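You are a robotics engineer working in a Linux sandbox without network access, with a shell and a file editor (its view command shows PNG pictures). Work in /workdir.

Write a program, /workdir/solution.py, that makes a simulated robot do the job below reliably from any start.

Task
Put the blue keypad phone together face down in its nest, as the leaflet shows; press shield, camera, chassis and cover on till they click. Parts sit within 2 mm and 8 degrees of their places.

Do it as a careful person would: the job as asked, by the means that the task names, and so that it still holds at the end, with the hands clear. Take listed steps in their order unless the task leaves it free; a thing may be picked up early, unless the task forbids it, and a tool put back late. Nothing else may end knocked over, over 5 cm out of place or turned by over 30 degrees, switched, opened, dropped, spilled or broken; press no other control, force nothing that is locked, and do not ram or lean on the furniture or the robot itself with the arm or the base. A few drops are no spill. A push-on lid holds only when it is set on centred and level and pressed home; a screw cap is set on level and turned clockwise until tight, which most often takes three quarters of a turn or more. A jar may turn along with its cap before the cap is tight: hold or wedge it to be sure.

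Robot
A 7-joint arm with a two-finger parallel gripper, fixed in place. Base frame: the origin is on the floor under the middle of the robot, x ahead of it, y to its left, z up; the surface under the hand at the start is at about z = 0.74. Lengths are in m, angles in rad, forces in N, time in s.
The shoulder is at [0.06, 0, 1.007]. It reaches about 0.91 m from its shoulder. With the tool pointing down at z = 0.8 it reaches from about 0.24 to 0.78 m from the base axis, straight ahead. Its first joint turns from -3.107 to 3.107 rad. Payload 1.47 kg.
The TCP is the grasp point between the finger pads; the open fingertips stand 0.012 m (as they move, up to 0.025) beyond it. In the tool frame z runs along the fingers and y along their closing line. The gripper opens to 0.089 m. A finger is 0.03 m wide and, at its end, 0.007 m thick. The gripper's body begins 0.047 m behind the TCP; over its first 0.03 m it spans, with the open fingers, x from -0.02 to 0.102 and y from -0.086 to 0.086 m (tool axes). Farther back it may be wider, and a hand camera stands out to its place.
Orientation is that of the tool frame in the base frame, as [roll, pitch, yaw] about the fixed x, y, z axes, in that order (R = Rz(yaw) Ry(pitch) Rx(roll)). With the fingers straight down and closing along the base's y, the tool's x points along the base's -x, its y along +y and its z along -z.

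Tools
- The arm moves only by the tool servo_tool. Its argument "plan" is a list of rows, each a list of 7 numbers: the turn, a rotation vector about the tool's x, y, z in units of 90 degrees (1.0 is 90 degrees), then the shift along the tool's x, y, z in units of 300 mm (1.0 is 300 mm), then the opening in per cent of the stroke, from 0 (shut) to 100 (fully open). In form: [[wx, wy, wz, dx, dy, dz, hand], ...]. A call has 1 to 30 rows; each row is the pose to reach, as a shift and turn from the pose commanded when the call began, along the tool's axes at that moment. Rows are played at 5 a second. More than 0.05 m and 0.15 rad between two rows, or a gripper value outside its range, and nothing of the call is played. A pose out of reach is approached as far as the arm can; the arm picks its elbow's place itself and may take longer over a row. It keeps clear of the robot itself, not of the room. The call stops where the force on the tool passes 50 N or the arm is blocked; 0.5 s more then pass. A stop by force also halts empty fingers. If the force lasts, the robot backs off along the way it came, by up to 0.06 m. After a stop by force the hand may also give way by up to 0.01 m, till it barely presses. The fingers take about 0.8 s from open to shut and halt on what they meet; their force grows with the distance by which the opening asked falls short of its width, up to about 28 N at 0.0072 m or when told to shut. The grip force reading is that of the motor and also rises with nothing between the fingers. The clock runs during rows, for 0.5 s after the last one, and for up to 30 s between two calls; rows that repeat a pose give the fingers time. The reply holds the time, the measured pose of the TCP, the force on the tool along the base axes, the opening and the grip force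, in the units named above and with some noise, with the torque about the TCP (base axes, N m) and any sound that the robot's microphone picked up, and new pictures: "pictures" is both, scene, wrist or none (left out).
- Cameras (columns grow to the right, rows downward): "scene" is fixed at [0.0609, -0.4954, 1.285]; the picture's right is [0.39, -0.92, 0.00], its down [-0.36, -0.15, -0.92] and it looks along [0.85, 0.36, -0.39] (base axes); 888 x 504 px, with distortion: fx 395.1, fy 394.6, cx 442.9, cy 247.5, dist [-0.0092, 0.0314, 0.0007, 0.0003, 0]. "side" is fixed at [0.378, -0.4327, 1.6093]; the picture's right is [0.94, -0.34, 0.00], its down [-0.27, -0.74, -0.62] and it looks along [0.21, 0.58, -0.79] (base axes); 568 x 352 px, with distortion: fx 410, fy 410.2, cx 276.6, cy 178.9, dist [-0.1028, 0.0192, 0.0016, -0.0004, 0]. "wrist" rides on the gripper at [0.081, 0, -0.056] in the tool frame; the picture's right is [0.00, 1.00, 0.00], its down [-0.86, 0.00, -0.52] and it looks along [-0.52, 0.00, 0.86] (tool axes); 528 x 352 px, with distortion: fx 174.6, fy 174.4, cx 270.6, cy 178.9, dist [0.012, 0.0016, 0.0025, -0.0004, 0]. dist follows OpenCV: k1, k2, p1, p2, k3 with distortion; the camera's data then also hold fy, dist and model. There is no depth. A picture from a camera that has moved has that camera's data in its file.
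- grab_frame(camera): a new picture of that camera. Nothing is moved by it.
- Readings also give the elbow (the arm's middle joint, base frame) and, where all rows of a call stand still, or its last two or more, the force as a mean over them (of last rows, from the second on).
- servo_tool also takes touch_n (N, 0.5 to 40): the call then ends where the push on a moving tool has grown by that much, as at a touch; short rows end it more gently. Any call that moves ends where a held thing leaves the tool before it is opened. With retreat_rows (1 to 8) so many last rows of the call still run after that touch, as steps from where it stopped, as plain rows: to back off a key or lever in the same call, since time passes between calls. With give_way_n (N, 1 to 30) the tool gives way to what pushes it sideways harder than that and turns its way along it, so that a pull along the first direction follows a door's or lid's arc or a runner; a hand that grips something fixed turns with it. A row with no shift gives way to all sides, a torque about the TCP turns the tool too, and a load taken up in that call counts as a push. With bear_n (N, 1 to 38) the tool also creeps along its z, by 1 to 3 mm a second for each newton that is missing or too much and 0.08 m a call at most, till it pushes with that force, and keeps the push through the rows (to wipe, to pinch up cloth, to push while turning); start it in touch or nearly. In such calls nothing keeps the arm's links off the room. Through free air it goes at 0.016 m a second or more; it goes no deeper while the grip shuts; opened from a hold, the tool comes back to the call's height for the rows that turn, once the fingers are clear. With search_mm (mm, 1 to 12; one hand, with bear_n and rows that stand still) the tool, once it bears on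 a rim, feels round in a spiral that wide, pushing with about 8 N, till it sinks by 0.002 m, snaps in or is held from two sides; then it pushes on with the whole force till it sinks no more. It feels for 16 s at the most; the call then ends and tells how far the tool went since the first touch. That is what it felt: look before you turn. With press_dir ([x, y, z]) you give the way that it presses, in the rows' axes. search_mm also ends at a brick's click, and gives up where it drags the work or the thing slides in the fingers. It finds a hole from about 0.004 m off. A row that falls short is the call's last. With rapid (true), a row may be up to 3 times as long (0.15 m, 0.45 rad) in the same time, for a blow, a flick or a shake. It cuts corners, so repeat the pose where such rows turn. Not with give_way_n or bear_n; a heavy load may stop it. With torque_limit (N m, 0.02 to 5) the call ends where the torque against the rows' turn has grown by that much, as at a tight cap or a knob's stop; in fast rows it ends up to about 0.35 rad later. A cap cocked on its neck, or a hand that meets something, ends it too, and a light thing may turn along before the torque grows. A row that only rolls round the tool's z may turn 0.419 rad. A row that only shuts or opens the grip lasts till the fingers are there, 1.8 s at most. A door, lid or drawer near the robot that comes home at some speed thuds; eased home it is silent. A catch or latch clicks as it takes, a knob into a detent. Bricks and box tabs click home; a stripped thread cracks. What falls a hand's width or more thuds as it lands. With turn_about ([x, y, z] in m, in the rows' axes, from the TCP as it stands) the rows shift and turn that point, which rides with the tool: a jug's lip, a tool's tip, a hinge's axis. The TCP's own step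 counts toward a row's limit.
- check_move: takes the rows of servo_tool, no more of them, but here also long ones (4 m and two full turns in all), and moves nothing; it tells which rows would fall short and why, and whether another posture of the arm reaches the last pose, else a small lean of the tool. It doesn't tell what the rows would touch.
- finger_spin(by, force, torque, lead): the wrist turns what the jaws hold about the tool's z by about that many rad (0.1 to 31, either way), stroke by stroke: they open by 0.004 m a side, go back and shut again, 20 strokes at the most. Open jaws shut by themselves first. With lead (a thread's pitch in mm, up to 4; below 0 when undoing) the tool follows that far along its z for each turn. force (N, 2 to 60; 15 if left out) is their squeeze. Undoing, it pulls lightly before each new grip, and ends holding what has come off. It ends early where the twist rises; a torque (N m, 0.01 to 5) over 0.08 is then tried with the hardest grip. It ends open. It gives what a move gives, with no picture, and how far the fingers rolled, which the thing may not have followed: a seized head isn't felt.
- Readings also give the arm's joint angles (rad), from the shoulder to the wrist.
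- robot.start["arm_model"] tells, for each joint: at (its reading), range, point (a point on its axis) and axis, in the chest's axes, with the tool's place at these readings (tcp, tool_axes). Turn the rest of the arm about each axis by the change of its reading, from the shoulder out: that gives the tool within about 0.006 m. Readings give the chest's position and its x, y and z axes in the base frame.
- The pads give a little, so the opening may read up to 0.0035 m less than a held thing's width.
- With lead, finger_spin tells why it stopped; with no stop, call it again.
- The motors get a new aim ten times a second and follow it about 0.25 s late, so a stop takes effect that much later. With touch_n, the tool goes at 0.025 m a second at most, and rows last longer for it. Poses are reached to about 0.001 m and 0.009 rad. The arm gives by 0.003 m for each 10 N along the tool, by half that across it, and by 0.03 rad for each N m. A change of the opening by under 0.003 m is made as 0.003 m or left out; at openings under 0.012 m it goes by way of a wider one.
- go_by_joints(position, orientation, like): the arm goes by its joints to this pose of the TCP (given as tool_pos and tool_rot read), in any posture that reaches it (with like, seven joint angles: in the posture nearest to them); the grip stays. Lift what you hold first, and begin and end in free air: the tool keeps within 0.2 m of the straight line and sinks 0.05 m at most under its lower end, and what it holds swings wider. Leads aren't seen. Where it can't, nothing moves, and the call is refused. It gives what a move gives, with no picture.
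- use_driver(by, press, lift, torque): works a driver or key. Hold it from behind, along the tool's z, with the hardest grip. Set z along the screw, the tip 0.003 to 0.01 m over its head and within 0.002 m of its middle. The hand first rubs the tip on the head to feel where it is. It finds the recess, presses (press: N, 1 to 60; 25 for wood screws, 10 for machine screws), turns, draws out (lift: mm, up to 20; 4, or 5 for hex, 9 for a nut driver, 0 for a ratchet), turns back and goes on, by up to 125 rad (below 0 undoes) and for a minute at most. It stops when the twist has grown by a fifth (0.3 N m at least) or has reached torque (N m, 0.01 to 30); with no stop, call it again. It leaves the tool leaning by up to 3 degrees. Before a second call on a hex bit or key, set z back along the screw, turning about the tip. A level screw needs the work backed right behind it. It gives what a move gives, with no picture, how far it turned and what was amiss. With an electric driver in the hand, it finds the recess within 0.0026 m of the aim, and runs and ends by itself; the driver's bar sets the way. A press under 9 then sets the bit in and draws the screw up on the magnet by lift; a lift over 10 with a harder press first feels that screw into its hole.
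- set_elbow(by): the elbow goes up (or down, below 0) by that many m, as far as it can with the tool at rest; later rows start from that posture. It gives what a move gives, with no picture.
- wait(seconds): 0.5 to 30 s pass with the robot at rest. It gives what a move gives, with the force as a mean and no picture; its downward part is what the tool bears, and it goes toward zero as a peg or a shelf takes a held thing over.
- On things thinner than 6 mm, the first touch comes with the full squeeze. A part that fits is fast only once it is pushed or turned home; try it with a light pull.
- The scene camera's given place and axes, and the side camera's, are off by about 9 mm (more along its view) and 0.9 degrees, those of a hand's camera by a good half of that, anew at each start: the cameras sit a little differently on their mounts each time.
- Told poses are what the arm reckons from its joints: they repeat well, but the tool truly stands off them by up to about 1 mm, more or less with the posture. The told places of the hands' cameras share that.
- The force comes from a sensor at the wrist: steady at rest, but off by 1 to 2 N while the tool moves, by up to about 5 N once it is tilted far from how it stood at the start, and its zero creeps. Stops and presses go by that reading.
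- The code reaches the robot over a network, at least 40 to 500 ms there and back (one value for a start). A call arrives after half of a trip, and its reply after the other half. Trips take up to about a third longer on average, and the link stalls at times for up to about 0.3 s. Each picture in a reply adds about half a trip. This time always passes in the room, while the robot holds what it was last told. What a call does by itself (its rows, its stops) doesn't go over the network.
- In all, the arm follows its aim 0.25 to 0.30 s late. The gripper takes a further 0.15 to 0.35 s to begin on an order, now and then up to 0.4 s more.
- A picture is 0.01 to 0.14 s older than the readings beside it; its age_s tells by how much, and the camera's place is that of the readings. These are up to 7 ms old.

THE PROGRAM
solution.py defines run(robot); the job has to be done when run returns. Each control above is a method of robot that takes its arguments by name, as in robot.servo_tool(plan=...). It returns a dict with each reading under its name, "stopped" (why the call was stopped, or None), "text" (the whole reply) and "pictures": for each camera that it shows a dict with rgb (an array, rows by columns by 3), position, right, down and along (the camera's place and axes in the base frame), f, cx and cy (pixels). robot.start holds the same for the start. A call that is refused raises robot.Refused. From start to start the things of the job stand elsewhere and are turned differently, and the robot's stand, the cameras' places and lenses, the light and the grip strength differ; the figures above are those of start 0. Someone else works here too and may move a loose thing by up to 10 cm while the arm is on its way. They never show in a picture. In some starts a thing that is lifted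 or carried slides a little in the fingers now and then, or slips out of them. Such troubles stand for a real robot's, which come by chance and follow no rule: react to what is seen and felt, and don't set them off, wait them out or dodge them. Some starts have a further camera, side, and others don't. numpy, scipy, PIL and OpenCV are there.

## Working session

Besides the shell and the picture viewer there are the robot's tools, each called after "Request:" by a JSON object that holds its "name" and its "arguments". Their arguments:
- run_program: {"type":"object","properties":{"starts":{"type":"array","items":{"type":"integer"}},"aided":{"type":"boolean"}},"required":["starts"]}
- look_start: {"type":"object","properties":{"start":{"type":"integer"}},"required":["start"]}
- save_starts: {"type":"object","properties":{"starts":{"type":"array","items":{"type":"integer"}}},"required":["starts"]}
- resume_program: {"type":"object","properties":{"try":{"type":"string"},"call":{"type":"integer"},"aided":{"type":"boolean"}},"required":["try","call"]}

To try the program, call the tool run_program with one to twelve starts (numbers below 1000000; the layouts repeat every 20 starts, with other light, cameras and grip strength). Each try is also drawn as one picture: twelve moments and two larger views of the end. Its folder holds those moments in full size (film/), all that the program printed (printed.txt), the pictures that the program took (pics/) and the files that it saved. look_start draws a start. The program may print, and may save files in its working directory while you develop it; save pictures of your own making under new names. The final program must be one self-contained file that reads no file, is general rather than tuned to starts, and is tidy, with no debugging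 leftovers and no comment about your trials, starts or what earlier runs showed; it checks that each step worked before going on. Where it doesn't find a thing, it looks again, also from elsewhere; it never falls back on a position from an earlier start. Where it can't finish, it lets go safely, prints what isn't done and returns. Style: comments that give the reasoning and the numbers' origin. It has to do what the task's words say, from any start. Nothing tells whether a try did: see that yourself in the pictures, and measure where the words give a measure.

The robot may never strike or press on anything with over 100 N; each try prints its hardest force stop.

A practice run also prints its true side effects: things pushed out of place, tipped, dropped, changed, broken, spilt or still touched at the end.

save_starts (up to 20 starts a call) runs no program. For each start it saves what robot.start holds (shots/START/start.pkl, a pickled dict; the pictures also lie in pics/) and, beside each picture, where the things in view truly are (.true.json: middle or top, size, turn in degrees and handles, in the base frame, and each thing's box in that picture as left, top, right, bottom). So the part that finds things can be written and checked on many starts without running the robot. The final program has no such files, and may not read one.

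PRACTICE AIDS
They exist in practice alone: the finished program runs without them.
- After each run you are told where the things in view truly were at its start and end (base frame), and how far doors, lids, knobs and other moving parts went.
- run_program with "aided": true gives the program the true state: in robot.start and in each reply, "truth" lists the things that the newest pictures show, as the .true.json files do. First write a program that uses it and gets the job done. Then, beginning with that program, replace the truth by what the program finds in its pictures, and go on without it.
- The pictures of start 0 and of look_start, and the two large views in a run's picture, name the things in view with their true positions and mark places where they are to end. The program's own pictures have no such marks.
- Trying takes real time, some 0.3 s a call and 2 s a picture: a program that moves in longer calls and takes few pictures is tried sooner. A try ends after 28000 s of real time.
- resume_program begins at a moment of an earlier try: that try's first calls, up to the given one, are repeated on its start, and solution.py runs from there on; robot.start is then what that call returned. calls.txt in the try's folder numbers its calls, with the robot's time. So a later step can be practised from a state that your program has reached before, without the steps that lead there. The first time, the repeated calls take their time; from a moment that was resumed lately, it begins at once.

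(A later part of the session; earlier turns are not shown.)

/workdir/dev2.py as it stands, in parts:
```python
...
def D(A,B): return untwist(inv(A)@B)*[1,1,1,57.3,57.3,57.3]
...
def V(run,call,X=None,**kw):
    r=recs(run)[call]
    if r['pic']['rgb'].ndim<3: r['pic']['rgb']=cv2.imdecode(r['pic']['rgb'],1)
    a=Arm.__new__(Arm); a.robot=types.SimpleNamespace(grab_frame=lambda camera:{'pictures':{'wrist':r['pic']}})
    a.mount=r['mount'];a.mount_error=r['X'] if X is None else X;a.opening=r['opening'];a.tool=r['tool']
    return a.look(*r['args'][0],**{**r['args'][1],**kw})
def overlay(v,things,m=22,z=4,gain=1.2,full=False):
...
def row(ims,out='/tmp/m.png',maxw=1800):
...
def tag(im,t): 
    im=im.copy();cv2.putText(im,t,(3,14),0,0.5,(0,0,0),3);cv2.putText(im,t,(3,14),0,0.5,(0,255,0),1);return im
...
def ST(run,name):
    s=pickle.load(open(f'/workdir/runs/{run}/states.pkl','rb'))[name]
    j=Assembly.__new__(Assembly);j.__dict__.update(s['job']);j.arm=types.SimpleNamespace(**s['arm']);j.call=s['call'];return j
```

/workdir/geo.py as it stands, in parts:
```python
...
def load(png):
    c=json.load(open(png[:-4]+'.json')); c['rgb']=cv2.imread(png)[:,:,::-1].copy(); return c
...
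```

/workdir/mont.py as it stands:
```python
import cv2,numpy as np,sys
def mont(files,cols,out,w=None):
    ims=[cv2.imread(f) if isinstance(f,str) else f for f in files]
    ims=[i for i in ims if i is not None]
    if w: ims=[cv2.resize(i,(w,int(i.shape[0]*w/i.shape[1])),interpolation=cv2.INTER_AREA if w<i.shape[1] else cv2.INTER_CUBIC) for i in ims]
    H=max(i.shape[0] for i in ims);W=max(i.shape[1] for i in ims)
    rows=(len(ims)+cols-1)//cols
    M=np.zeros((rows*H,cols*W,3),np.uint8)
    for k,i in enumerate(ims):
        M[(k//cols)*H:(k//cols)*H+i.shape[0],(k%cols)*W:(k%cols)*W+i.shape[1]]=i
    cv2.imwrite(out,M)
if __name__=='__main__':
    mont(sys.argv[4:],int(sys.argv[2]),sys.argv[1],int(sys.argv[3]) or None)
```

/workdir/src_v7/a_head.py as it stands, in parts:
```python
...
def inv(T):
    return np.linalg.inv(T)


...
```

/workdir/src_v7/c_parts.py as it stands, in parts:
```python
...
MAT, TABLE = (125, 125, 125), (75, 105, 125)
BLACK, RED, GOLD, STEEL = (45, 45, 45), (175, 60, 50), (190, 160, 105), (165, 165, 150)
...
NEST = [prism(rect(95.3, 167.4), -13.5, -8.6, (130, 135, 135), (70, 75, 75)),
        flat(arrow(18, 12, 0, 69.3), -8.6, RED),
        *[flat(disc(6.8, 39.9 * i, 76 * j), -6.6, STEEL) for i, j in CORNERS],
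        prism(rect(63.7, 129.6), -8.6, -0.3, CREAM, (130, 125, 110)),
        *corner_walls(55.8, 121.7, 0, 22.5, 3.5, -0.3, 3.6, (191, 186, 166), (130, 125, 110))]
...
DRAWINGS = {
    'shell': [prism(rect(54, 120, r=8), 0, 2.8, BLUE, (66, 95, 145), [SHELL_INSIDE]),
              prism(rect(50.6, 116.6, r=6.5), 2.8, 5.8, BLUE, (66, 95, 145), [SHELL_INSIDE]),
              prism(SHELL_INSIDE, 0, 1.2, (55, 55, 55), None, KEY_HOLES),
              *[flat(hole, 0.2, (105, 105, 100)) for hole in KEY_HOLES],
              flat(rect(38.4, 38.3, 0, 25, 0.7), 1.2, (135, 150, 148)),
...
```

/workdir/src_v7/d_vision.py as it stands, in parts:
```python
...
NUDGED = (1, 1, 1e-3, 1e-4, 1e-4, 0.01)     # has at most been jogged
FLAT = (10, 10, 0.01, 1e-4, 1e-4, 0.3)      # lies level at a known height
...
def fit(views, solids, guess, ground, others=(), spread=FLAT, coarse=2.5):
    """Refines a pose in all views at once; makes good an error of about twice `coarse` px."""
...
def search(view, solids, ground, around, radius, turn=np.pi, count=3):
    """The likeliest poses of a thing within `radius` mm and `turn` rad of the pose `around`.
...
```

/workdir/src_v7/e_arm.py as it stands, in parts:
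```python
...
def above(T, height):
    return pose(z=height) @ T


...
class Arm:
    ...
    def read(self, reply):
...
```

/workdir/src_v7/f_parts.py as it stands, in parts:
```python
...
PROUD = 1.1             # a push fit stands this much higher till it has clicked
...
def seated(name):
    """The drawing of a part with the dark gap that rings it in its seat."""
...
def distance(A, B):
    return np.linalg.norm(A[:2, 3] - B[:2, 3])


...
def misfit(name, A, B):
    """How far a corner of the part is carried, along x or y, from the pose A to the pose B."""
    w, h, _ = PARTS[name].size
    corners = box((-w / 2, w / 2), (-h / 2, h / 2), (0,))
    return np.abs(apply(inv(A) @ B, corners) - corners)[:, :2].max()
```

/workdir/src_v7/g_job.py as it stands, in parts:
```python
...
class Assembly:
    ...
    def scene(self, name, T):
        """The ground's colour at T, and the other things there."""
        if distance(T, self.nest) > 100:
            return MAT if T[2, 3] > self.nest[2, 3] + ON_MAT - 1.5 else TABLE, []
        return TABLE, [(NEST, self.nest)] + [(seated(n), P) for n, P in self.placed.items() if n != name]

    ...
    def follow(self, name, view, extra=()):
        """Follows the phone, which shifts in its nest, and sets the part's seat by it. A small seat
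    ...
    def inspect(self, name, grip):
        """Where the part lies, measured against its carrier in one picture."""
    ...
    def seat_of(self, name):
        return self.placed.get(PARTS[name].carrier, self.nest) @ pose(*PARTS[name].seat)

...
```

```bash
cd /workdir && cat > t24.py <<'E'
exec(open('dev2.py').read())
def whole_of(j):
    shell, whole = j.placed['shell'], []
    for n, P in j.placed.items():
        M = inv(shell) @ P
        whole += [s._replace(outlines=[o @ M[:2, :2].T + M[:2, 3] for o in s.outlines], z0=s.z0 + M[2, 3], z1=s.z1 + M[2, 3]) for s in seated(n)]
    return whole
if __name__=='__main__':
  run='047_start110'
  j=ST(run,'SIM');v=V(run,421)
  w=whole_of(j);shell=j.placed['shell']
  ims=[]
  for coarse in (0,1.5,2.5,4):
    T=shell;out=[]
    for k in range(4):
        f=fit([v],w,T,TABLE,[(NEST,j.nest)],NUDGED,coarse);T=f.pose
        out+=[round(f.score,2),D(j.nest,T)[[0,1,5]]]
    print(coarse,*out)
  ims.append(overlay(v,[(w,shell),(NEST,j.nest)],z=3))
  ims.append(overlay(v,[(w,T),(NEST,j.nest)],z=3))
  row(ims,'v/b.png')
E
python t24.py
```

```text
0 0.63 [0.87 0.63 0.04] 0.63 [ 0.89  0.62 -0.12] 0.63 [ 0.9   0.62 -0.14] 0.64 [ 0.9   0.62 -0.16]
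1.5 0.63 [ 0.87  0.62 -0.04] 0.63 [ 0.89  0.62 -0.13] 0.64 [ 0.89  0.62 -0.14] 0.64 [ 0.9   0.62 -0.15]
2.5 0.63 [ 0.9   0.62 -0.12] 0.63 [ 0.89  0.62 -0.13] 0.65 [ 0.89  0.61 -0.16] 0.63 [ 0.89  0.62 -0.13]
4 0.64 [ 0.89  0.62 -0.13] 0.64 [ 0.89  0.61 -0.13] 0.64 [ 0.88  0.61 -0.13] 0.64 [ 0.88  0.61 -0.13]
```

View /workdir/v/b.png

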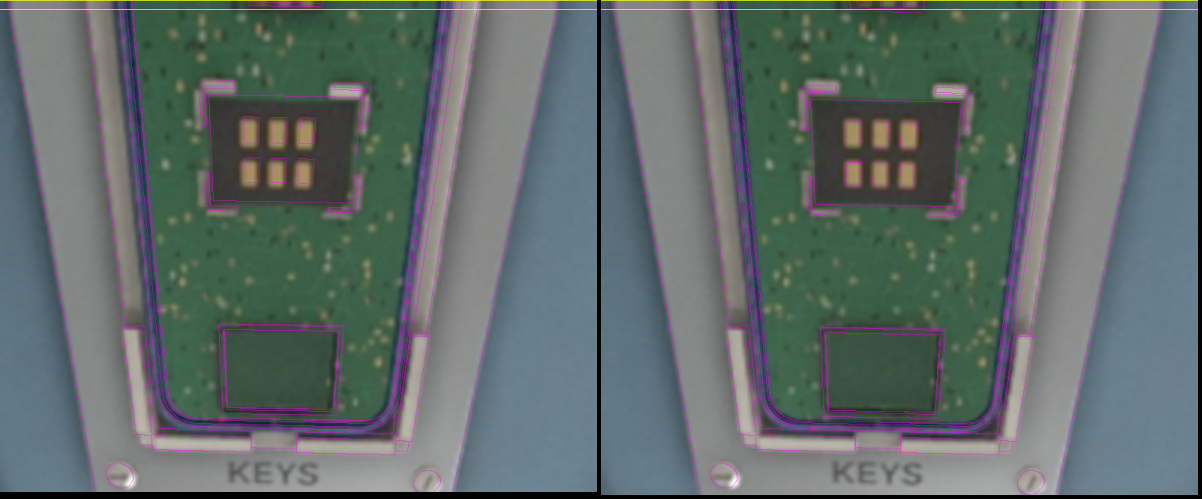

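```bash
cd /workdir; ls runs | sed 's/_start.*//' | sort | uniq -c | tr '\n' ' '
```

```text
      1 002       1 003       1 004       1 005       1 006       1 007       1 008       1 009       1 010       1 011       1 012       2 013       4 014       4 015       6 016       1 017       6 018       2 019       8 020      10 021       1 022       1 023       1 024       1 025       4 026       3 027       4 028      10 029       1 030       1 031       1 032       1 033       1 034       1 035       1 036       1 037      10 038       1 039       1 040       1 041       1 042       1 043       1 044       1 045       1 046      10 047 
```

```bash
cd /workdir; python st.py 018 019 020 021 029 038 2>&1 | grep "^0" | sed 's/|[^|]*!! rub[^|]*//g; s/|[^|]*!! ground[^|]*//g' | cut -c1-330
```

```text
018_start20 | SLIDE number pad (-2 1 -0 t1) | SLIDE battery (-2 1 -0 t0) 
018_start23 | earpiece:#162 !! slide | SLIDE earpiece (-6 -1 -0 t0) | earpiece:#183 !! Hitch the earpiece lies beside its seat TRUE [682, 9 | earpiece:#193 !! Hitch the earpiece is not gripped as it should be TR | earpiece:#202 !! Hitch the earpiece is not gripped as it should be TR | earpiece:#218 !! slide | SLIDE earpiece (-4 
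018_start24 | cover:#550 STOP stopped in row 7: the held thing left the tool; th | cover:#550 !! Hitch stopped in row 7: the held thing left the tool
018_start27 | cover:#523 STOP stopped in row 5: the held thing left the tool; th
018_start36 | camera:#236 STOP stopped in row 5: the held thing left the tool; th | camera:#236 !! Hitch stopped in row 5: the held thing left the tool | camera:#252 !! Hitch the fingers do not get round the camera TRUE [ | camera:#262 !! Hitch the fingers do not get round the camera TRUE [ | camera:#300 !! Hitch the fingers do 
018_start39 | camera:#254 STOP stopped in row 5: the held thing left the tool; th | camera:#254 !! Hitch stopped in row 5: the held thing left the tool | motor:#365 STOP stopped in row 9: the held thing left the tool; th | motor:#365 !! Hitch stopped in row 9: the held thing left the tool | chassis:#492 STOP stopped in row 12: t
019_start36 | earpiece:#141 !! slide 
019_start39 
020_start40 
020_start41
020_start45 
020_start46 | SLIDE menu pad (-0 -2 -1 t1) | SLIDE torch (1 -2 -1 t1)
020_start47
020_start48 
020_start49 
020_start50 
021_start62 
021_start63 | cover:#503 STOP stopped in row 14: the held thing left the tool; t | cover:#503 !! Hitch stopped in row 14: the held thing left the too
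021_start64 | cover:#501 !! Hitch the cover does not go home
021_start71 | cover:#541 !! Hitch the cover does not go home
021_start72 
021_start73 
021_start74 
021_start75 
021_start77 
021_start78 | camera:#250 STOP stopped in row 5: the arm was blocked; the command | camera:#299 !! Hitch the camera does not go home
029_start63
029_start64 
029_start71
029_start78 | screen:#200 !! MOVED menu pad [633. 48. 757. 2.] -> [633. 47. 757.  
029_start83 | screen:#211 !! MOVED number pad [606. 96. 757. 2.] -> [606. 97. 756
029_start85 | screen:#238 !! MOVED menu pad [634. 48. 757. 2.] -> [634. 47. 756. 
029_start86 
029_start89
029_start90 
029_start92 | screen:#169 !! MOVED menu pad [414. 552. 757. 2.] -> [414. 552. 756
038_start100
038_start101 
038_start102
038_start103
038_start104 
038_start105
038_start106 
038_start107 | chassis:#460 CLICK False | chassis:#478 CLICK False | chassis:#496 CLICK False | chassis:#514 CLICK False | chassis:#532 CLICK False | chassis:#550 CLICK False | chassis:#568 CLICK False | chassis:#587 CLICK False
038_start108
038_start109 
```

```bash
cd /workdir && cat x_skim.py; echo ------; cat x_jolt2.py; echo -----; cat x_cfg.py; cat ed.py; awk '/INSTALL chassis/{p=1} p' runs/038_start107/log.txt | grep -v "edge\|in grip\|located\|gripped\| press " | cut -c1-170 | head -50
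```

```text
import pickle,glob
def run(robot):
    robot=Spy(robot)
    job=Assembly(robot);arm=job.arm
    p=arm.tool[:3,3]
    best=None
    for RUN,NAME in (('029_start90','menu pad'),('029_start64','menu pad'),('029_start86','number pad'),('029_start85','number pad'),('029_start83','menu pad')):
        s=pickle.load(open(f'/workdir/runs/{RUN}/states.pkl','rb'))[NAME]
        d=np.linalg.norm(s['job']['nest'][:2,3]-p[:2])
        if RUN in SKIM: best=(d,RUN,NAME,s) if best is None or d<best[0] else best
    _,RUN,NAME,s=best;print(RUN,NAME)
    job.__dict__.update(s['job']);arm.mount,arm.mount_error=s['arm']['mount'],s['arm']['mount_error']
    job.seat=job.seat_of(NAME);grip=grip_on(NAME,0,0)
    arm.rise(8)
    try: job.settle(NAME,grip,0);print('home')
    except Exception as e: print('FAIL',repr(e))
    print(''.join(l for l in open('log.txt') if any(k in l for k in ('RESULT','PAT','skim','edge','STOP'))))
------
def run(robot):
    arm=Arm(robot);arm.asked=54-3.5
    s=pickle.load(open('/workdir/runs/038_start107/states.pkl','rb'))['chassis']
    N=s['job']['nest'];H=arm.tool.copy();H[:3,:3]=(N@hand(Q))[:3,:3];H[:3,3]=(523.0,450.0,778.6)
    last={}
    def chk(tag):
        r=robot.grab_frame(camera='scene');out=[]
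        for t in r['truth']:
            n=[k for k,v in NAMES.items() if v==t['name']]
            if not n or n[0] in('battery','cover'): continue
            cur=np.r_[apply(inv(N),np.array(t['centre'])*1000),t.get('tilt',0)]
            if n[0]!='chassis' and n[0] in last and np.abs(cur-last[n[0]]).max()>1.6: out.append('%s%s'%(n[0],np.round(cur-last[n[0]]).astype(int)))
            last[n[0]]=cur
        print(tag,'sh',last['shell'].round(1),'ch',last['chassis'].round(1),*out)
    chk('start')
    G=pose(*(N[:2,:2]@(0.2,0.5)))@H
    for o in ((0,0),(0,-1),(0,1),(1,0),(-1,0),(0,-1.4),(0,1.4),(1.4,0),(-1.4,0),(0,-2),(0,2),(1,-1),(-1,1),(0,-1.2),(0,-1.2)):
        P=above(pose(*(N[:2,:2]@o))@G,4.5)
        arm.go(above(P,2),step=3);arm.land(P,0.25,60)
        m=N[:3,:3].T@arm.miss(G,60)[:3]
        arm.grip(55.5);arm.grip(59)
        chk('%s %s'%(o,m))
        G=pose(*(N[:2,:2]@(0.2,0.5)),2)@H
        Pg=above(G,1.1)
        arm.go(Pg,step=2);arm.land(Pg,0.3,60);arm.grip(54-3.5)
        G=pose(*arm.miss(Pg,60)[:2])@G
        arm.go(above(arm.aim,6),step=1);chk('    lifted %.1f'%arm.opening)
-----
SKIM=('029_start85',)
def sub(p,a,b):
    p='/workdir/src/'+p
    s=open(p).read();assert s.count(a)==1,(p,a,s.count(a));open(p,'w').write(s.replace(a,b))
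#421 #### INSTALL chassis t=819 cpu=63 ['joint angles: [0.548, 0.443, 0.234, 1.944, -0.134, 0.766, 0.07]'] [-0.8   0.34 -0.13  0.32  0.18 -0.29]
#421 grip chassis 0 0 0.00
#423   whole 0.71 1.00 [ 0.23 -0.09  0.19] in nest [-0.51 -1.08 -0.25]
#423 grip chassis 0 0 0.00
#425 == chassis 0.79 [341.83 604.31 753.51 -37.60°] TRUE [342, 604] yaw -38.0 tilt 0 z [753, 761]
#425 grip chassis 0 0 0.00
#441   hover [0.02 0.17 3.48 0.15] [ 0.2  0.3 -0.4]
#442   set down [0.52 0.27 1.28 0.15] [0.5 0.5 0.3] True
#442   before release [523.52 450.17 759.39 -45.02°] 54.10 18.00
#447   !! MOVED number pad* [ -0.71 -33.23   2.     0.  ] -> [ -0.   -36.77   3.     2.  ]
#447   !! MOVED board* [0. 0. 6. 0.] -> [ 0.   -2.83  7.    1.  ]
#447   !! MOVED camera* [-0.   46.67  8.    0.  ] -> [-0.71 44.55  8.    1.  ]
#447   !! MOVED shield* [ 0.   26.87  7.    0.  ] -> [-0.71 24.75  7.    1.  ]
#447   !! MOVED motor* [-14.85  45.96   7.     0.  ] -> [-16.97  36.77   9.     4.  ]
#447   !! MOVED torch* [14.85 45.96  8.    0.  ] -> [16.97 36.77  9.   14.  ]
#447   !! MOVED SIM* [ 0.71 -9.19  6.    0.  ] -> [ -0.71 -12.02   7.     1.  ]
#447   !! MOVED speaker* [ -0.   -46.67   8.     0.  ] -> [ -0.71 -48.79  10.     1.  ]
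#447   score 0.56 [ 0.02  0.49  0.   -0.   -0.    0.23]
#447   RESULT 0.56 [0.02 0.49 0.23] 0.59 TRUE [524, 450] yaw -45.0 tilt 0 z [759, 768]
#453   PAT 1.84 0.11 [-0.4  0.2  2.3]
#460   CLICK False
#463   score 0.59 [-0.09  0.73  0.    0.    0.    0.53]
#463   RESULT 0.59 [-0.09  0.73  0.53] 0.98 TRUE [524, 450] yaw -45.0 tilt 0 z [759, 768]
#471   PAT 1.72 0.11 [-0.7  0.4  2. ]
#478   CLICK False
#481   score 0.58 [0.17 0.57 0.   0.   0.   0.56]
#481   RESULT 0.58 [0.17 0.57 0.56] 0.84 TRUE [524, 450] yaw -45.0 tilt 0 z [759, 768]
#489   PAT 1.74 0.11 [-0.3  0.2  1.9]
#496   CLICK False
#499   score 0.56 [ 0.14  0.53  0.   -0.   -0.    0.38]
#499   RESULT 0.56 [0.14 0.53 0.38] 0.70 TRUE [524, 450] yaw -45.0 tilt 0 z [759, 768]
#507   PAT 1.82 0.11 [-0.6  0.   1.9]
#514   CLICK False
#517   score 0.57 [ 0.01  0.58  0.   -0.   -0.    0.61]
#517   RESULT 0.57 [0.01 0.58 0.61] 0.87 TRUE [524, 450] yaw -45.0 tilt 0 z [759, 768]
#525   PAT 1.67 0.11 [-0.3  0.4  1.6]
#532   CLICK False
#535   !! MOVED motor* [-16.97  36.77   9.     4.  ] -> [-17.68  44.55   8.    12.  ]
#535   score 0.58 [ 0.1   0.46  0.01 -0.    0.    0.44]
#535   RESULT 0.58 [0.1  0.46 0.44] 0.67 TRUE [524, 450] yaw -45.0 tilt 0 z [759, 768]
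#543   PAT 1.60 0.11 [-0.3  0.   2.1]
#550   CLICK False
#553   score 0.66 [ 0.06  1.99  0.   -0.   -0.    0.31]
#553   RESULT 0.66 [0.06 1.99 0.31] 2.14 TRUE [525, 451] yaw -45.0 tilt 0 z [759, 768]
#561   PAT 1.61 0.11 [-0.8  0.3  1.9]
#568   CLICK False
#571   !! MOVED number pad* [ -0.   -36.77   3.     2.  ] -> [ -0.71 -34.65   3.     2.  ]
#571   !! MOVED motor* [-17.68  44.55   8.    12.  ] -> [-15.56  45.25   7.     1.  ]
#571   score 0.58 [-0.21  0.56  0.   -0.    0.    0.43]
#571   RESULT 0.58 [-0.21  0.56  0.43] 0.77 TRUE [524, 450] yaw -45.0 tilt 0 z [759, 768]
```

```bash
cd /workdir && cat > t25.py <<'E'
exec(open('dev2.py').read())
import re
def log(*a): pass
ims=[]
for d in sorted(glob.glob('runs/047*')+glob.glob('runs/038*')+glob.glob('runs/021_start7[12]')):
    run=d[5:]
    L=open(d+'/log.txt').read()
    L=L[L.index('INSTALL chassis'):]
    c=int(re.search(r'#(\d+) +RESULT',L).group(1))
    c0=int(re.search(r'#(\d+) +whole',L).group(1))
    j=ST(run,'chassis');v=V(run,c)
    j.seat=j.seat_of('chassis');j.follow('chassis',V(run,c0))
    j.seat_view=lambda *a:v
    T=above(j.inspect('chassis',None),PROUD)
    out=[]
    for n in ('SIM','torch'):
        P=j.placed[n];g,o=j.scene(n,P)
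        f=fit([v],DRAWINGS[n],P,g,[*o,(DRAWINGS['chassis'][:3],T)],FLAT,2.5)
        out+=[n,round(f.score,2),D(P,f.pose)[[0,1,5]],round(misfit(n,j.seat_of(n),f.pose),2)]
        if n=='SIM': ims.append(tag(overlay(v,[(DRAWINGS[n],f.pose),(DRAWINGS['chassis'][:3],T)],m=14),run))
    print(run,*out)
row(ims,'v/b.png',1500)
E
python t25.py
```

```text
021_start71 SIM 0.84 [ 3.47  1.44 -2.77] 4.48 torch 0.0 [ 0. -0.  0.] 0.23
021_start72 SIM 0.77 [0.7  1.08 1.49] 1.28 torch 0.0 [-0.  0.  0.] 0.42
038_start100 SIM 0.73 [1.06 0.08 0.25] 1.37 torch 0.0 [0. 0. 0.] 0.7
038_start101 SIM 0.8 [-0.17 -0.05 -2.98] 1.05 torch 0.0 [-0.  0.  0.] 0.44
038_start102 SIM 0.82 [ 0.7   0.89 -1.1 ] 1.57 torch 0.0 [ 0.  0. -0.] 0.55
038_start103 SIM 0.77 [ 0.4  -0.34  0.36] 0.56 torch 0.0 [0. 0. 0.] 0.49
038_start104 SIM 0.75 [-0.57 -0.05 -0.73] 0.88 torch 0.0 [ 0.  0. -0.] 0.79
038_start105 SIM 0.82 [ 0.03  0.13 -0.08] 0.72 torch 0.0 [0. 0. 0.] 0.75
038_start106 SIM 0.83 [-0.23  0.01  2.4 ] 0.84 torch 0.0 [ 0.  0. -0.] 0.75
038_start107 SIM 0.73 [-1.   -3.53  0.69] 2.98 torch 0.0 [-0.  0. -0.] 0.43
038_start108 SIM 0.79 [-0.25 -0.19  1.12] 0.24 torch 0.0 [ 0. -0. -0.] 0.17
038_start109 SIM 0.8 [-0.21 -0.42 -0.01] 0.21 torch 0.0 [ 0.  0. -0.] 0.46
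047_start110 SIM 0.75 [-0.05 -0.26  1.9 ] 0.34 torch 0.0 [ 0. -0. -0.] 0.32
047_start111 SIM 0.85 [-0.61  0.37  0.22] 0.98 torch 0.0 [0. 0. 0.] 0.28
047_start112 SIM 0.68 [-0.25  0.11  0.44] 0.42 torch 0.0 [0. 0. 0.] 0.35
047_start113 SIM 0.75 [ 0.39 -0.24  0.89] 1.32 torch 0.0 [ 0.  0. -0.] 0.56
047_start114 SIM 0.81 [-0.07  2.85  0.73] 2.53 torch 0.0 [ 0.  0. -0.] 0.26
047_start115 SIM 0.73 [-0.37  0.35  0.98] 0.65 torch 0.0 [-0.  0. -0.] 0.72
047_start116 SIM 0.79 [-0.37  0.21 -0.21] 0.41 torch 0.0 [ 0. -0. -0.] 0.57
047_start117 SIM 0.72 [ 0.25  0.24 -0.15] 0.72 torch 0.0 [ 0. -0.  0.] 0.94
047_start118 SIM 0.76 [ 0.22 -0.04  0.25] 0.65 torch 0.0 [ 0.  0. -0.] 0.3
047_start119 SIM 0.8 [ 0.2  -0.32  0.02] 0.55 torch 0.0 [-0. -0.  0.] 0.73
```

View /workdir/v/b.png

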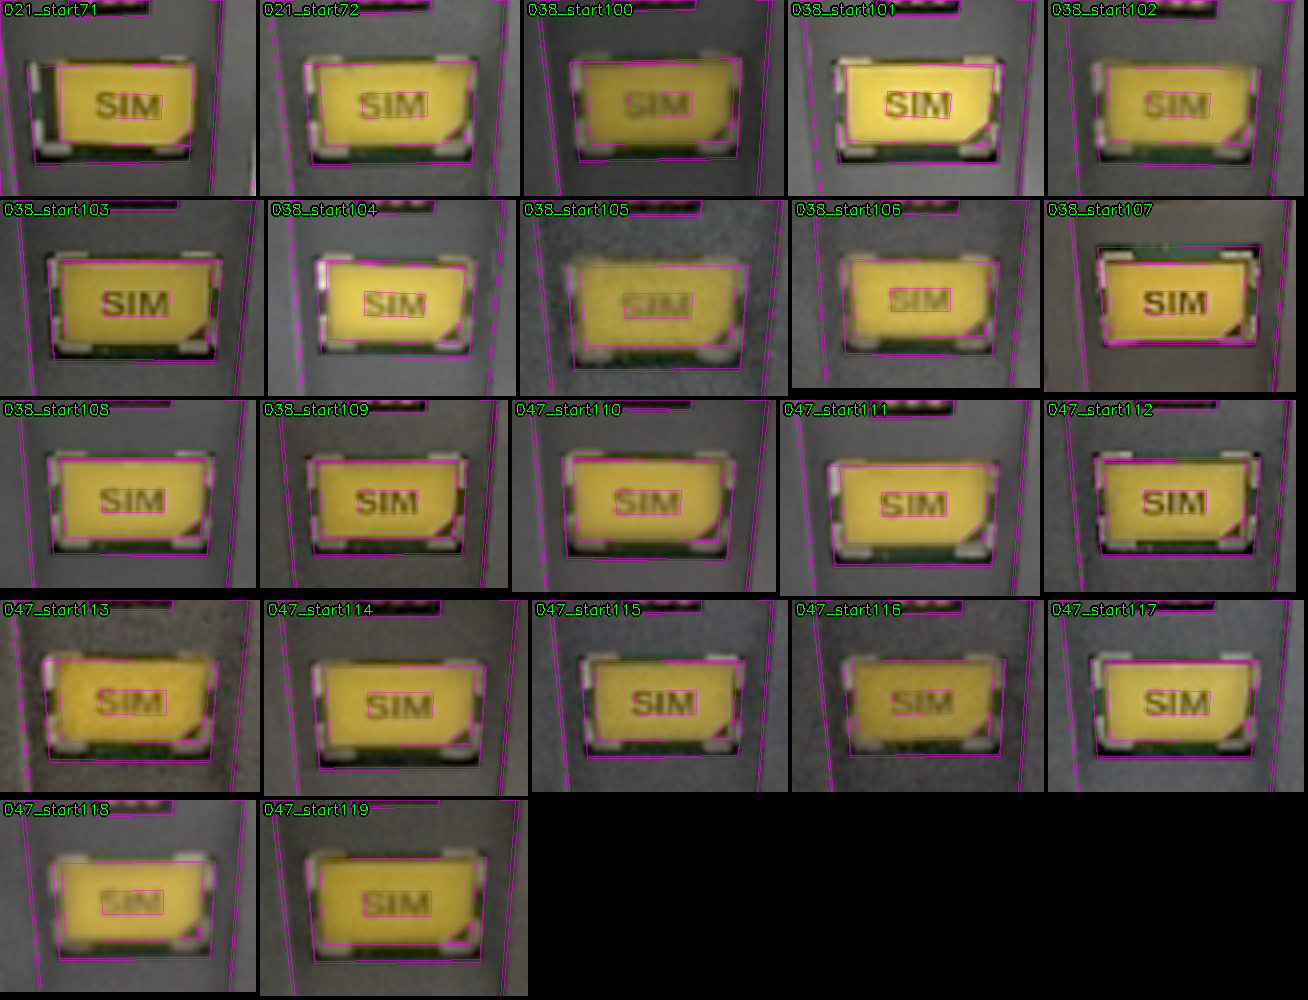

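```bash
cd /workdir && cat > t25.py <<'E'
exec(open('dev2.py').read())
import re
def log(*a): pass
ims=[]
for d in sorted(glob.glob('runs/047*')+glob.glob('runs/038*')+glob.glob('runs/029*')+glob.glob('runs/021_start7[12]')):
    run=d[5:]
    L=open(d+'/log.txt').read()
    if 'INSTALL chassis' not in L: continue
    L=L[L.index('INSTALL chassis'):]
    c=int(re.search(r'#(\d+) +RESULT',L).group(1))
    c0=int(re.search(r'#(\d+) +whole',L).group(1))
    j=ST(run,'chassis');v=V(run,c)
    j.seat=j.seat_of('chassis');j.follow('chassis',V(run,c0))
    j.seat_view=lambda *a:v
    T=above(j.inspect('chassis',None),PROUD)
    n='SIM'
    P=T@inv(above(j.seat,PROUD))@j.seat_of(n);g,o=j.scene(n,P)
    f=fit([v],DRAWINGS[n],P,g,[(DRAWINGS['chassis'][:3],T)],FLAT,2.5)
    f2=fit([v],DRAWINGS[n],P,BLACK,[],FLAT,2.5)
    print(run,D(j.seat,T)[[0,1,5]],round(f.score,2),D(P,f.pose)[[0,1,5]],round(distance(P,f.pose),2),round(f2.score,2),D(P,f2.pose)[[0,1,5]])
E
python t25.py
```

```text
021_start71 [0.09 0.75 0.33] 0.79 [ 3.84  0.17 -3.6 ] 3.84 0.82 [ 3.47  0.17 -2.94]
021_start72 [0.21 0.3  0.09] 0.68 [0.53 0.63 0.78] 0.82 0.69 [0.6  0.75 1.01]
029_start63 [-0.08 -0.23  0.19] 0.79 [-0.17  0.57 -0.34] 0.59 0.8 [-0.21  0.46 -0.4 ]
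029_start71 [ 0.11 -0.06  0.53] 0.63 [ 0.27  0.34 -1.71] 0.43 0.66 [ 0.29  0.35 -0.97]
029_start78 [-0.35 -0.27  0.2 ] 0.66 [ 0.61  0.05 -0.38] 0.62 0.69 [ 0.58  0.09 -0.03]
029_start83 [ 0.31 -0.37  0.22] 0.73 [-0.21  0.19 -0.29] 0.28 0.76 [-0.2   0.19 -0.1 ]
029_start85 [-0.29  0.75 -0.26] 0.76 [ 0.47  1.24 -0.16] 1.33 0.79 [0.45 0.85 0.14]
029_start89 [0.12 0.52 0.08] 0.76 [ 0.34  0.2  -0.86] 0.4 0.78 [ 0.35  0.28 -0.62]
029_start92 [-0.28 -0.52  0.14] 0.68 [0.06 0.3  0.36] 0.31 0.71 [0.03 0.37 0.56]
038_start100 [ 0.66 -0.08  0.57] 0.68 [ 0.09 -0.01  0.  ] 0.09 0.7 [ 0.12 -0.01  0.1 ]
038_start101 [-0.15 -0.1  -0.08] 0.74 [ 0.12  0.47 -1.83] 0.49 0.76 [ 0.09  0.46 -0.57]
038_start102 [-0.08  0.18  0.16] 0.76 [ 0.62  0.89 -1.04] 1.08 0.74 [ 0.71  0.73 -0.02]
038_start103 [-0.11 -0.4   0.19] 0.68 [0.49 0.23 0.11] 0.55 0.7 [0.46 0.3  0.02]
038_start104 [-0.18 -0.04  0.36] 0.62 [-0.1  -0.34 -0.94] 0.36 0.68 [-0.14 -0.34 -1.26]
038_start105 [ 0.08 -0.33  0.15] 0.75 [0.51 0.66 0.17] 0.83 0.79 [0.44 0.23 0.05]
038_start106 [0.09 0.01 0.22] 0.77 [0.18 0.46 1.1 ] 0.49 0.83 [0.19 0.48 0.81]
038_start107 [-0.2  -0.17  0.02] 0.73 [-0.07 -2.63  0.98] 2.63 0.76 [-0.16 -2.62  0.79]
038_start108 [-0.49  0.1  -0.19] 0.71 [0.67 0.07 0.71] 0.67 0.76 [ 0.64 -0.06  0.56]
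038_start109 [-0.3  -0.27  0.42] 0.71 [ 0.25  0.46 -0.28] 0.53 0.75 [ 0.23  0.43 -0.03]
047_start110 [-0.07 -0.55  0.04] 0.7 [-0.02  0.36  1.13] 0.36 0.73 [-0.05  0.37  1.39]
047_start111 [-0.55 -0.19  0.15] 0.75 [0.61 1.11 0.24] 1.27 0.71 [ 0.49  0.9  -0.01]
047_start112 [0.02 0.08 0.03] 0.61 [-0.48  0.    1.19] 0.48 0.7 [-0.49 -0.04  1.03]
047_start113 [ 0.02 -0.11  0.19] 0.71 [ 0.51  0.03 -0.14] 0.51 0.67 [ 0.63  0.27 -0.3 ]
047_start114 [-0.22  1.52  0.19] 0.79 [ 0.38  0.77 -0.65] 0.86 0.75 [0.34 0.63 0.01]
047_start115 [-0.21  0.13  0.76] 0.66 [ 0.49 -0.03  1.32] 0.49 0.71 [0.51 0.03 1.21]
047_start116 [-0.31 -0.08 -0.09] 0.7 [0.27 0.25 0.37] 0.37 0.74 [0.28 0.22 0.31]
047_start117 [-0.09 -0.14  0.54] 0.64 [ 0.44 -0.08 -0.61] 0.44 0.71 [ 0.42 -0.06 -0.12]
047_start118 [0.18 0.02 0.61] 0.71 [ 0.06  0.57 -1.15] 0.58 0.77 [ 0.01  0.64 -1.15]
047_start119 [-0.15 -0.12  0.49] 0.71 [ 0.38 -0.22 -1.14] 0.44 0.71 [ 0.38 -0.11 -1.01]
```

```bash
cd /workdir && ls pics v | head -60; ls runs/047_start110/pics | head; grep -il "leaflet" -r shots/0/pics/*.json start0 | head -3; python - <<'E'
import json,glob
for f in glob.glob('shots/0/pics/*scene*.true.json'):
    d=json.load(open(f))
    d=d if isinstance(d,list) else d.get('things',d)
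    print([t['name'] for t in d])
E
```

```text
pics:

v:
a.png
b.png
c.png
scenes.png
sides.png
wrists.png
000_scene.json
000_scene.png
000_side.json
000_side.png
000_wrist.json
000_wrist.png
003_wrist.json
003_wrist.png
007_wrist.json
007_wrist.png
['blue front shell', 'white number pad', 'green menu pad', 'long green board', 'small screen module', 'black earpiece', 'white torch module', 'coin motor', 'ringer speaker', 'yellow sim card', 'small grey battery', 'steel board shield', 'rear chassis', 'blue battery cover', 'ribbed rest']
```

```bash
cd /workdir && ls -t /tmp/*.png | head -30; ls runs/00[2-6]*/ | head -60
```

```text
/tmp/m.png
/tmp/blue_038_start107.png
/tmp/blue_038_start109.png
/tmp/blue_038_start106.png
/tmp/blue_038_start108.png
/tmp/blue_038_start105.png
/tmp/blue_038_start101.png
/tmp/blue_038_start104.png
/tmp/blue_038_start103.png
/tmp/blue_038_start100.png
/tmp/blue_038_start102.png
/tmp/blue_029_start92.png
/tmp/blue_029_start85.png
/tmp/blue_029_start89.png
/tmp/blue_029_start83.png
/tmp/blue_029_start71.png
/tmp/blue_029_start78.png
/tmp/blue_029_start63.png
runs/002_start1/:
pics

runs/003_start8/:
calls.txt
film.png
printed.txt
shots.pkl
solution.py

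runs/004_start8/:
calls.txt
film.png
printed.txt
shots.pkl
solution.py

runs/005_start8/:
calls.txt
film.png
printed.txt
shots.pkl
solution.py

runs/006_start8/:
calls.txt
film.png
printed.txt
solution.py
steps.npy
```

```bash
cd /workdir && python - <<'E'
import pickle,cv2,numpy as np
ims=[]
for r in ('003','004','005'):
    s=pickle.load(open(f'runs/{r}_start8/shots.pkl','rb'))
    it=s.items() if isinstance(s,dict) else enumerate(s)
    for k,v in it:
        p=v
        while not(isinstance(p,dict) and 'rgb' in p):
            if isinstance(p,dict): p=p.get('pictures',p.get('wrist',p.get('pic')))
            else: p=[q for q in p if isinstance(q,dict)][0]
        im=cv2.resize(p['rgb'][:,:,::-1],None,fx=.3,fy=.3,interpolation=cv2.INTER_AREA).copy()
        cv2.putText(im,f'{r} {k}',(2,12),0,.4,(0,0,255),1);ims.append(im)
print(len(ims))
while len(ims)%10: ims.append(ims[0]*0)
cv2.imwrite('v/a.png',np.vstack([np.hstack(ims[k:k+10]) for k in range(0,len(ims),10)]))
E
```

```text
55
```

View /workdir/v/a.png

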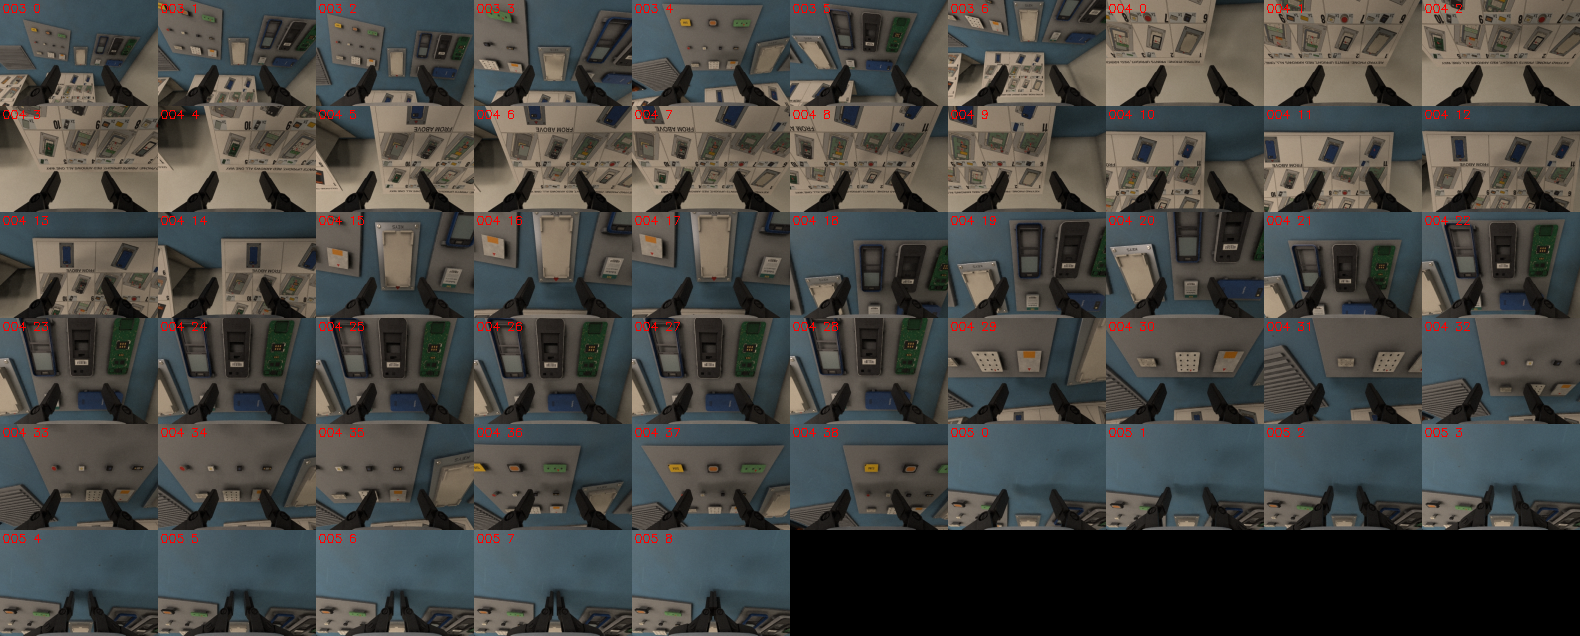

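```bash
cd /workdir && python - <<'E'
import pickle,cv2,numpy as np
s=pickle.load(open('runs/004_start8/shots.pkl','rb'))
ims=[]
for k in (2,4,7,5):
    p=s[k]
    while not(isinstance(p,dict) and 'rgb' in p):
        if isinstance(p,dict): p=p.get('pictures',p.get('wrist',p.get('pic')))
        else: p=[q for q in p if isinstance(q,dict)][0]
    im=cv2.resize(p['rgb'][::-1,::-1,::-1][70:],None,fx=1.8,fy=1.8,interpolation=cv2.INTER_CUBIC)
    ims.append(np.clip(im*1.7,0,255).astype(np.uint8))
cv2.imwrite('v/a.png',np.vstack([np.hstack(ims[:2]),np.hstack(ims[2:])]))
E
```

```text
(no output)
```

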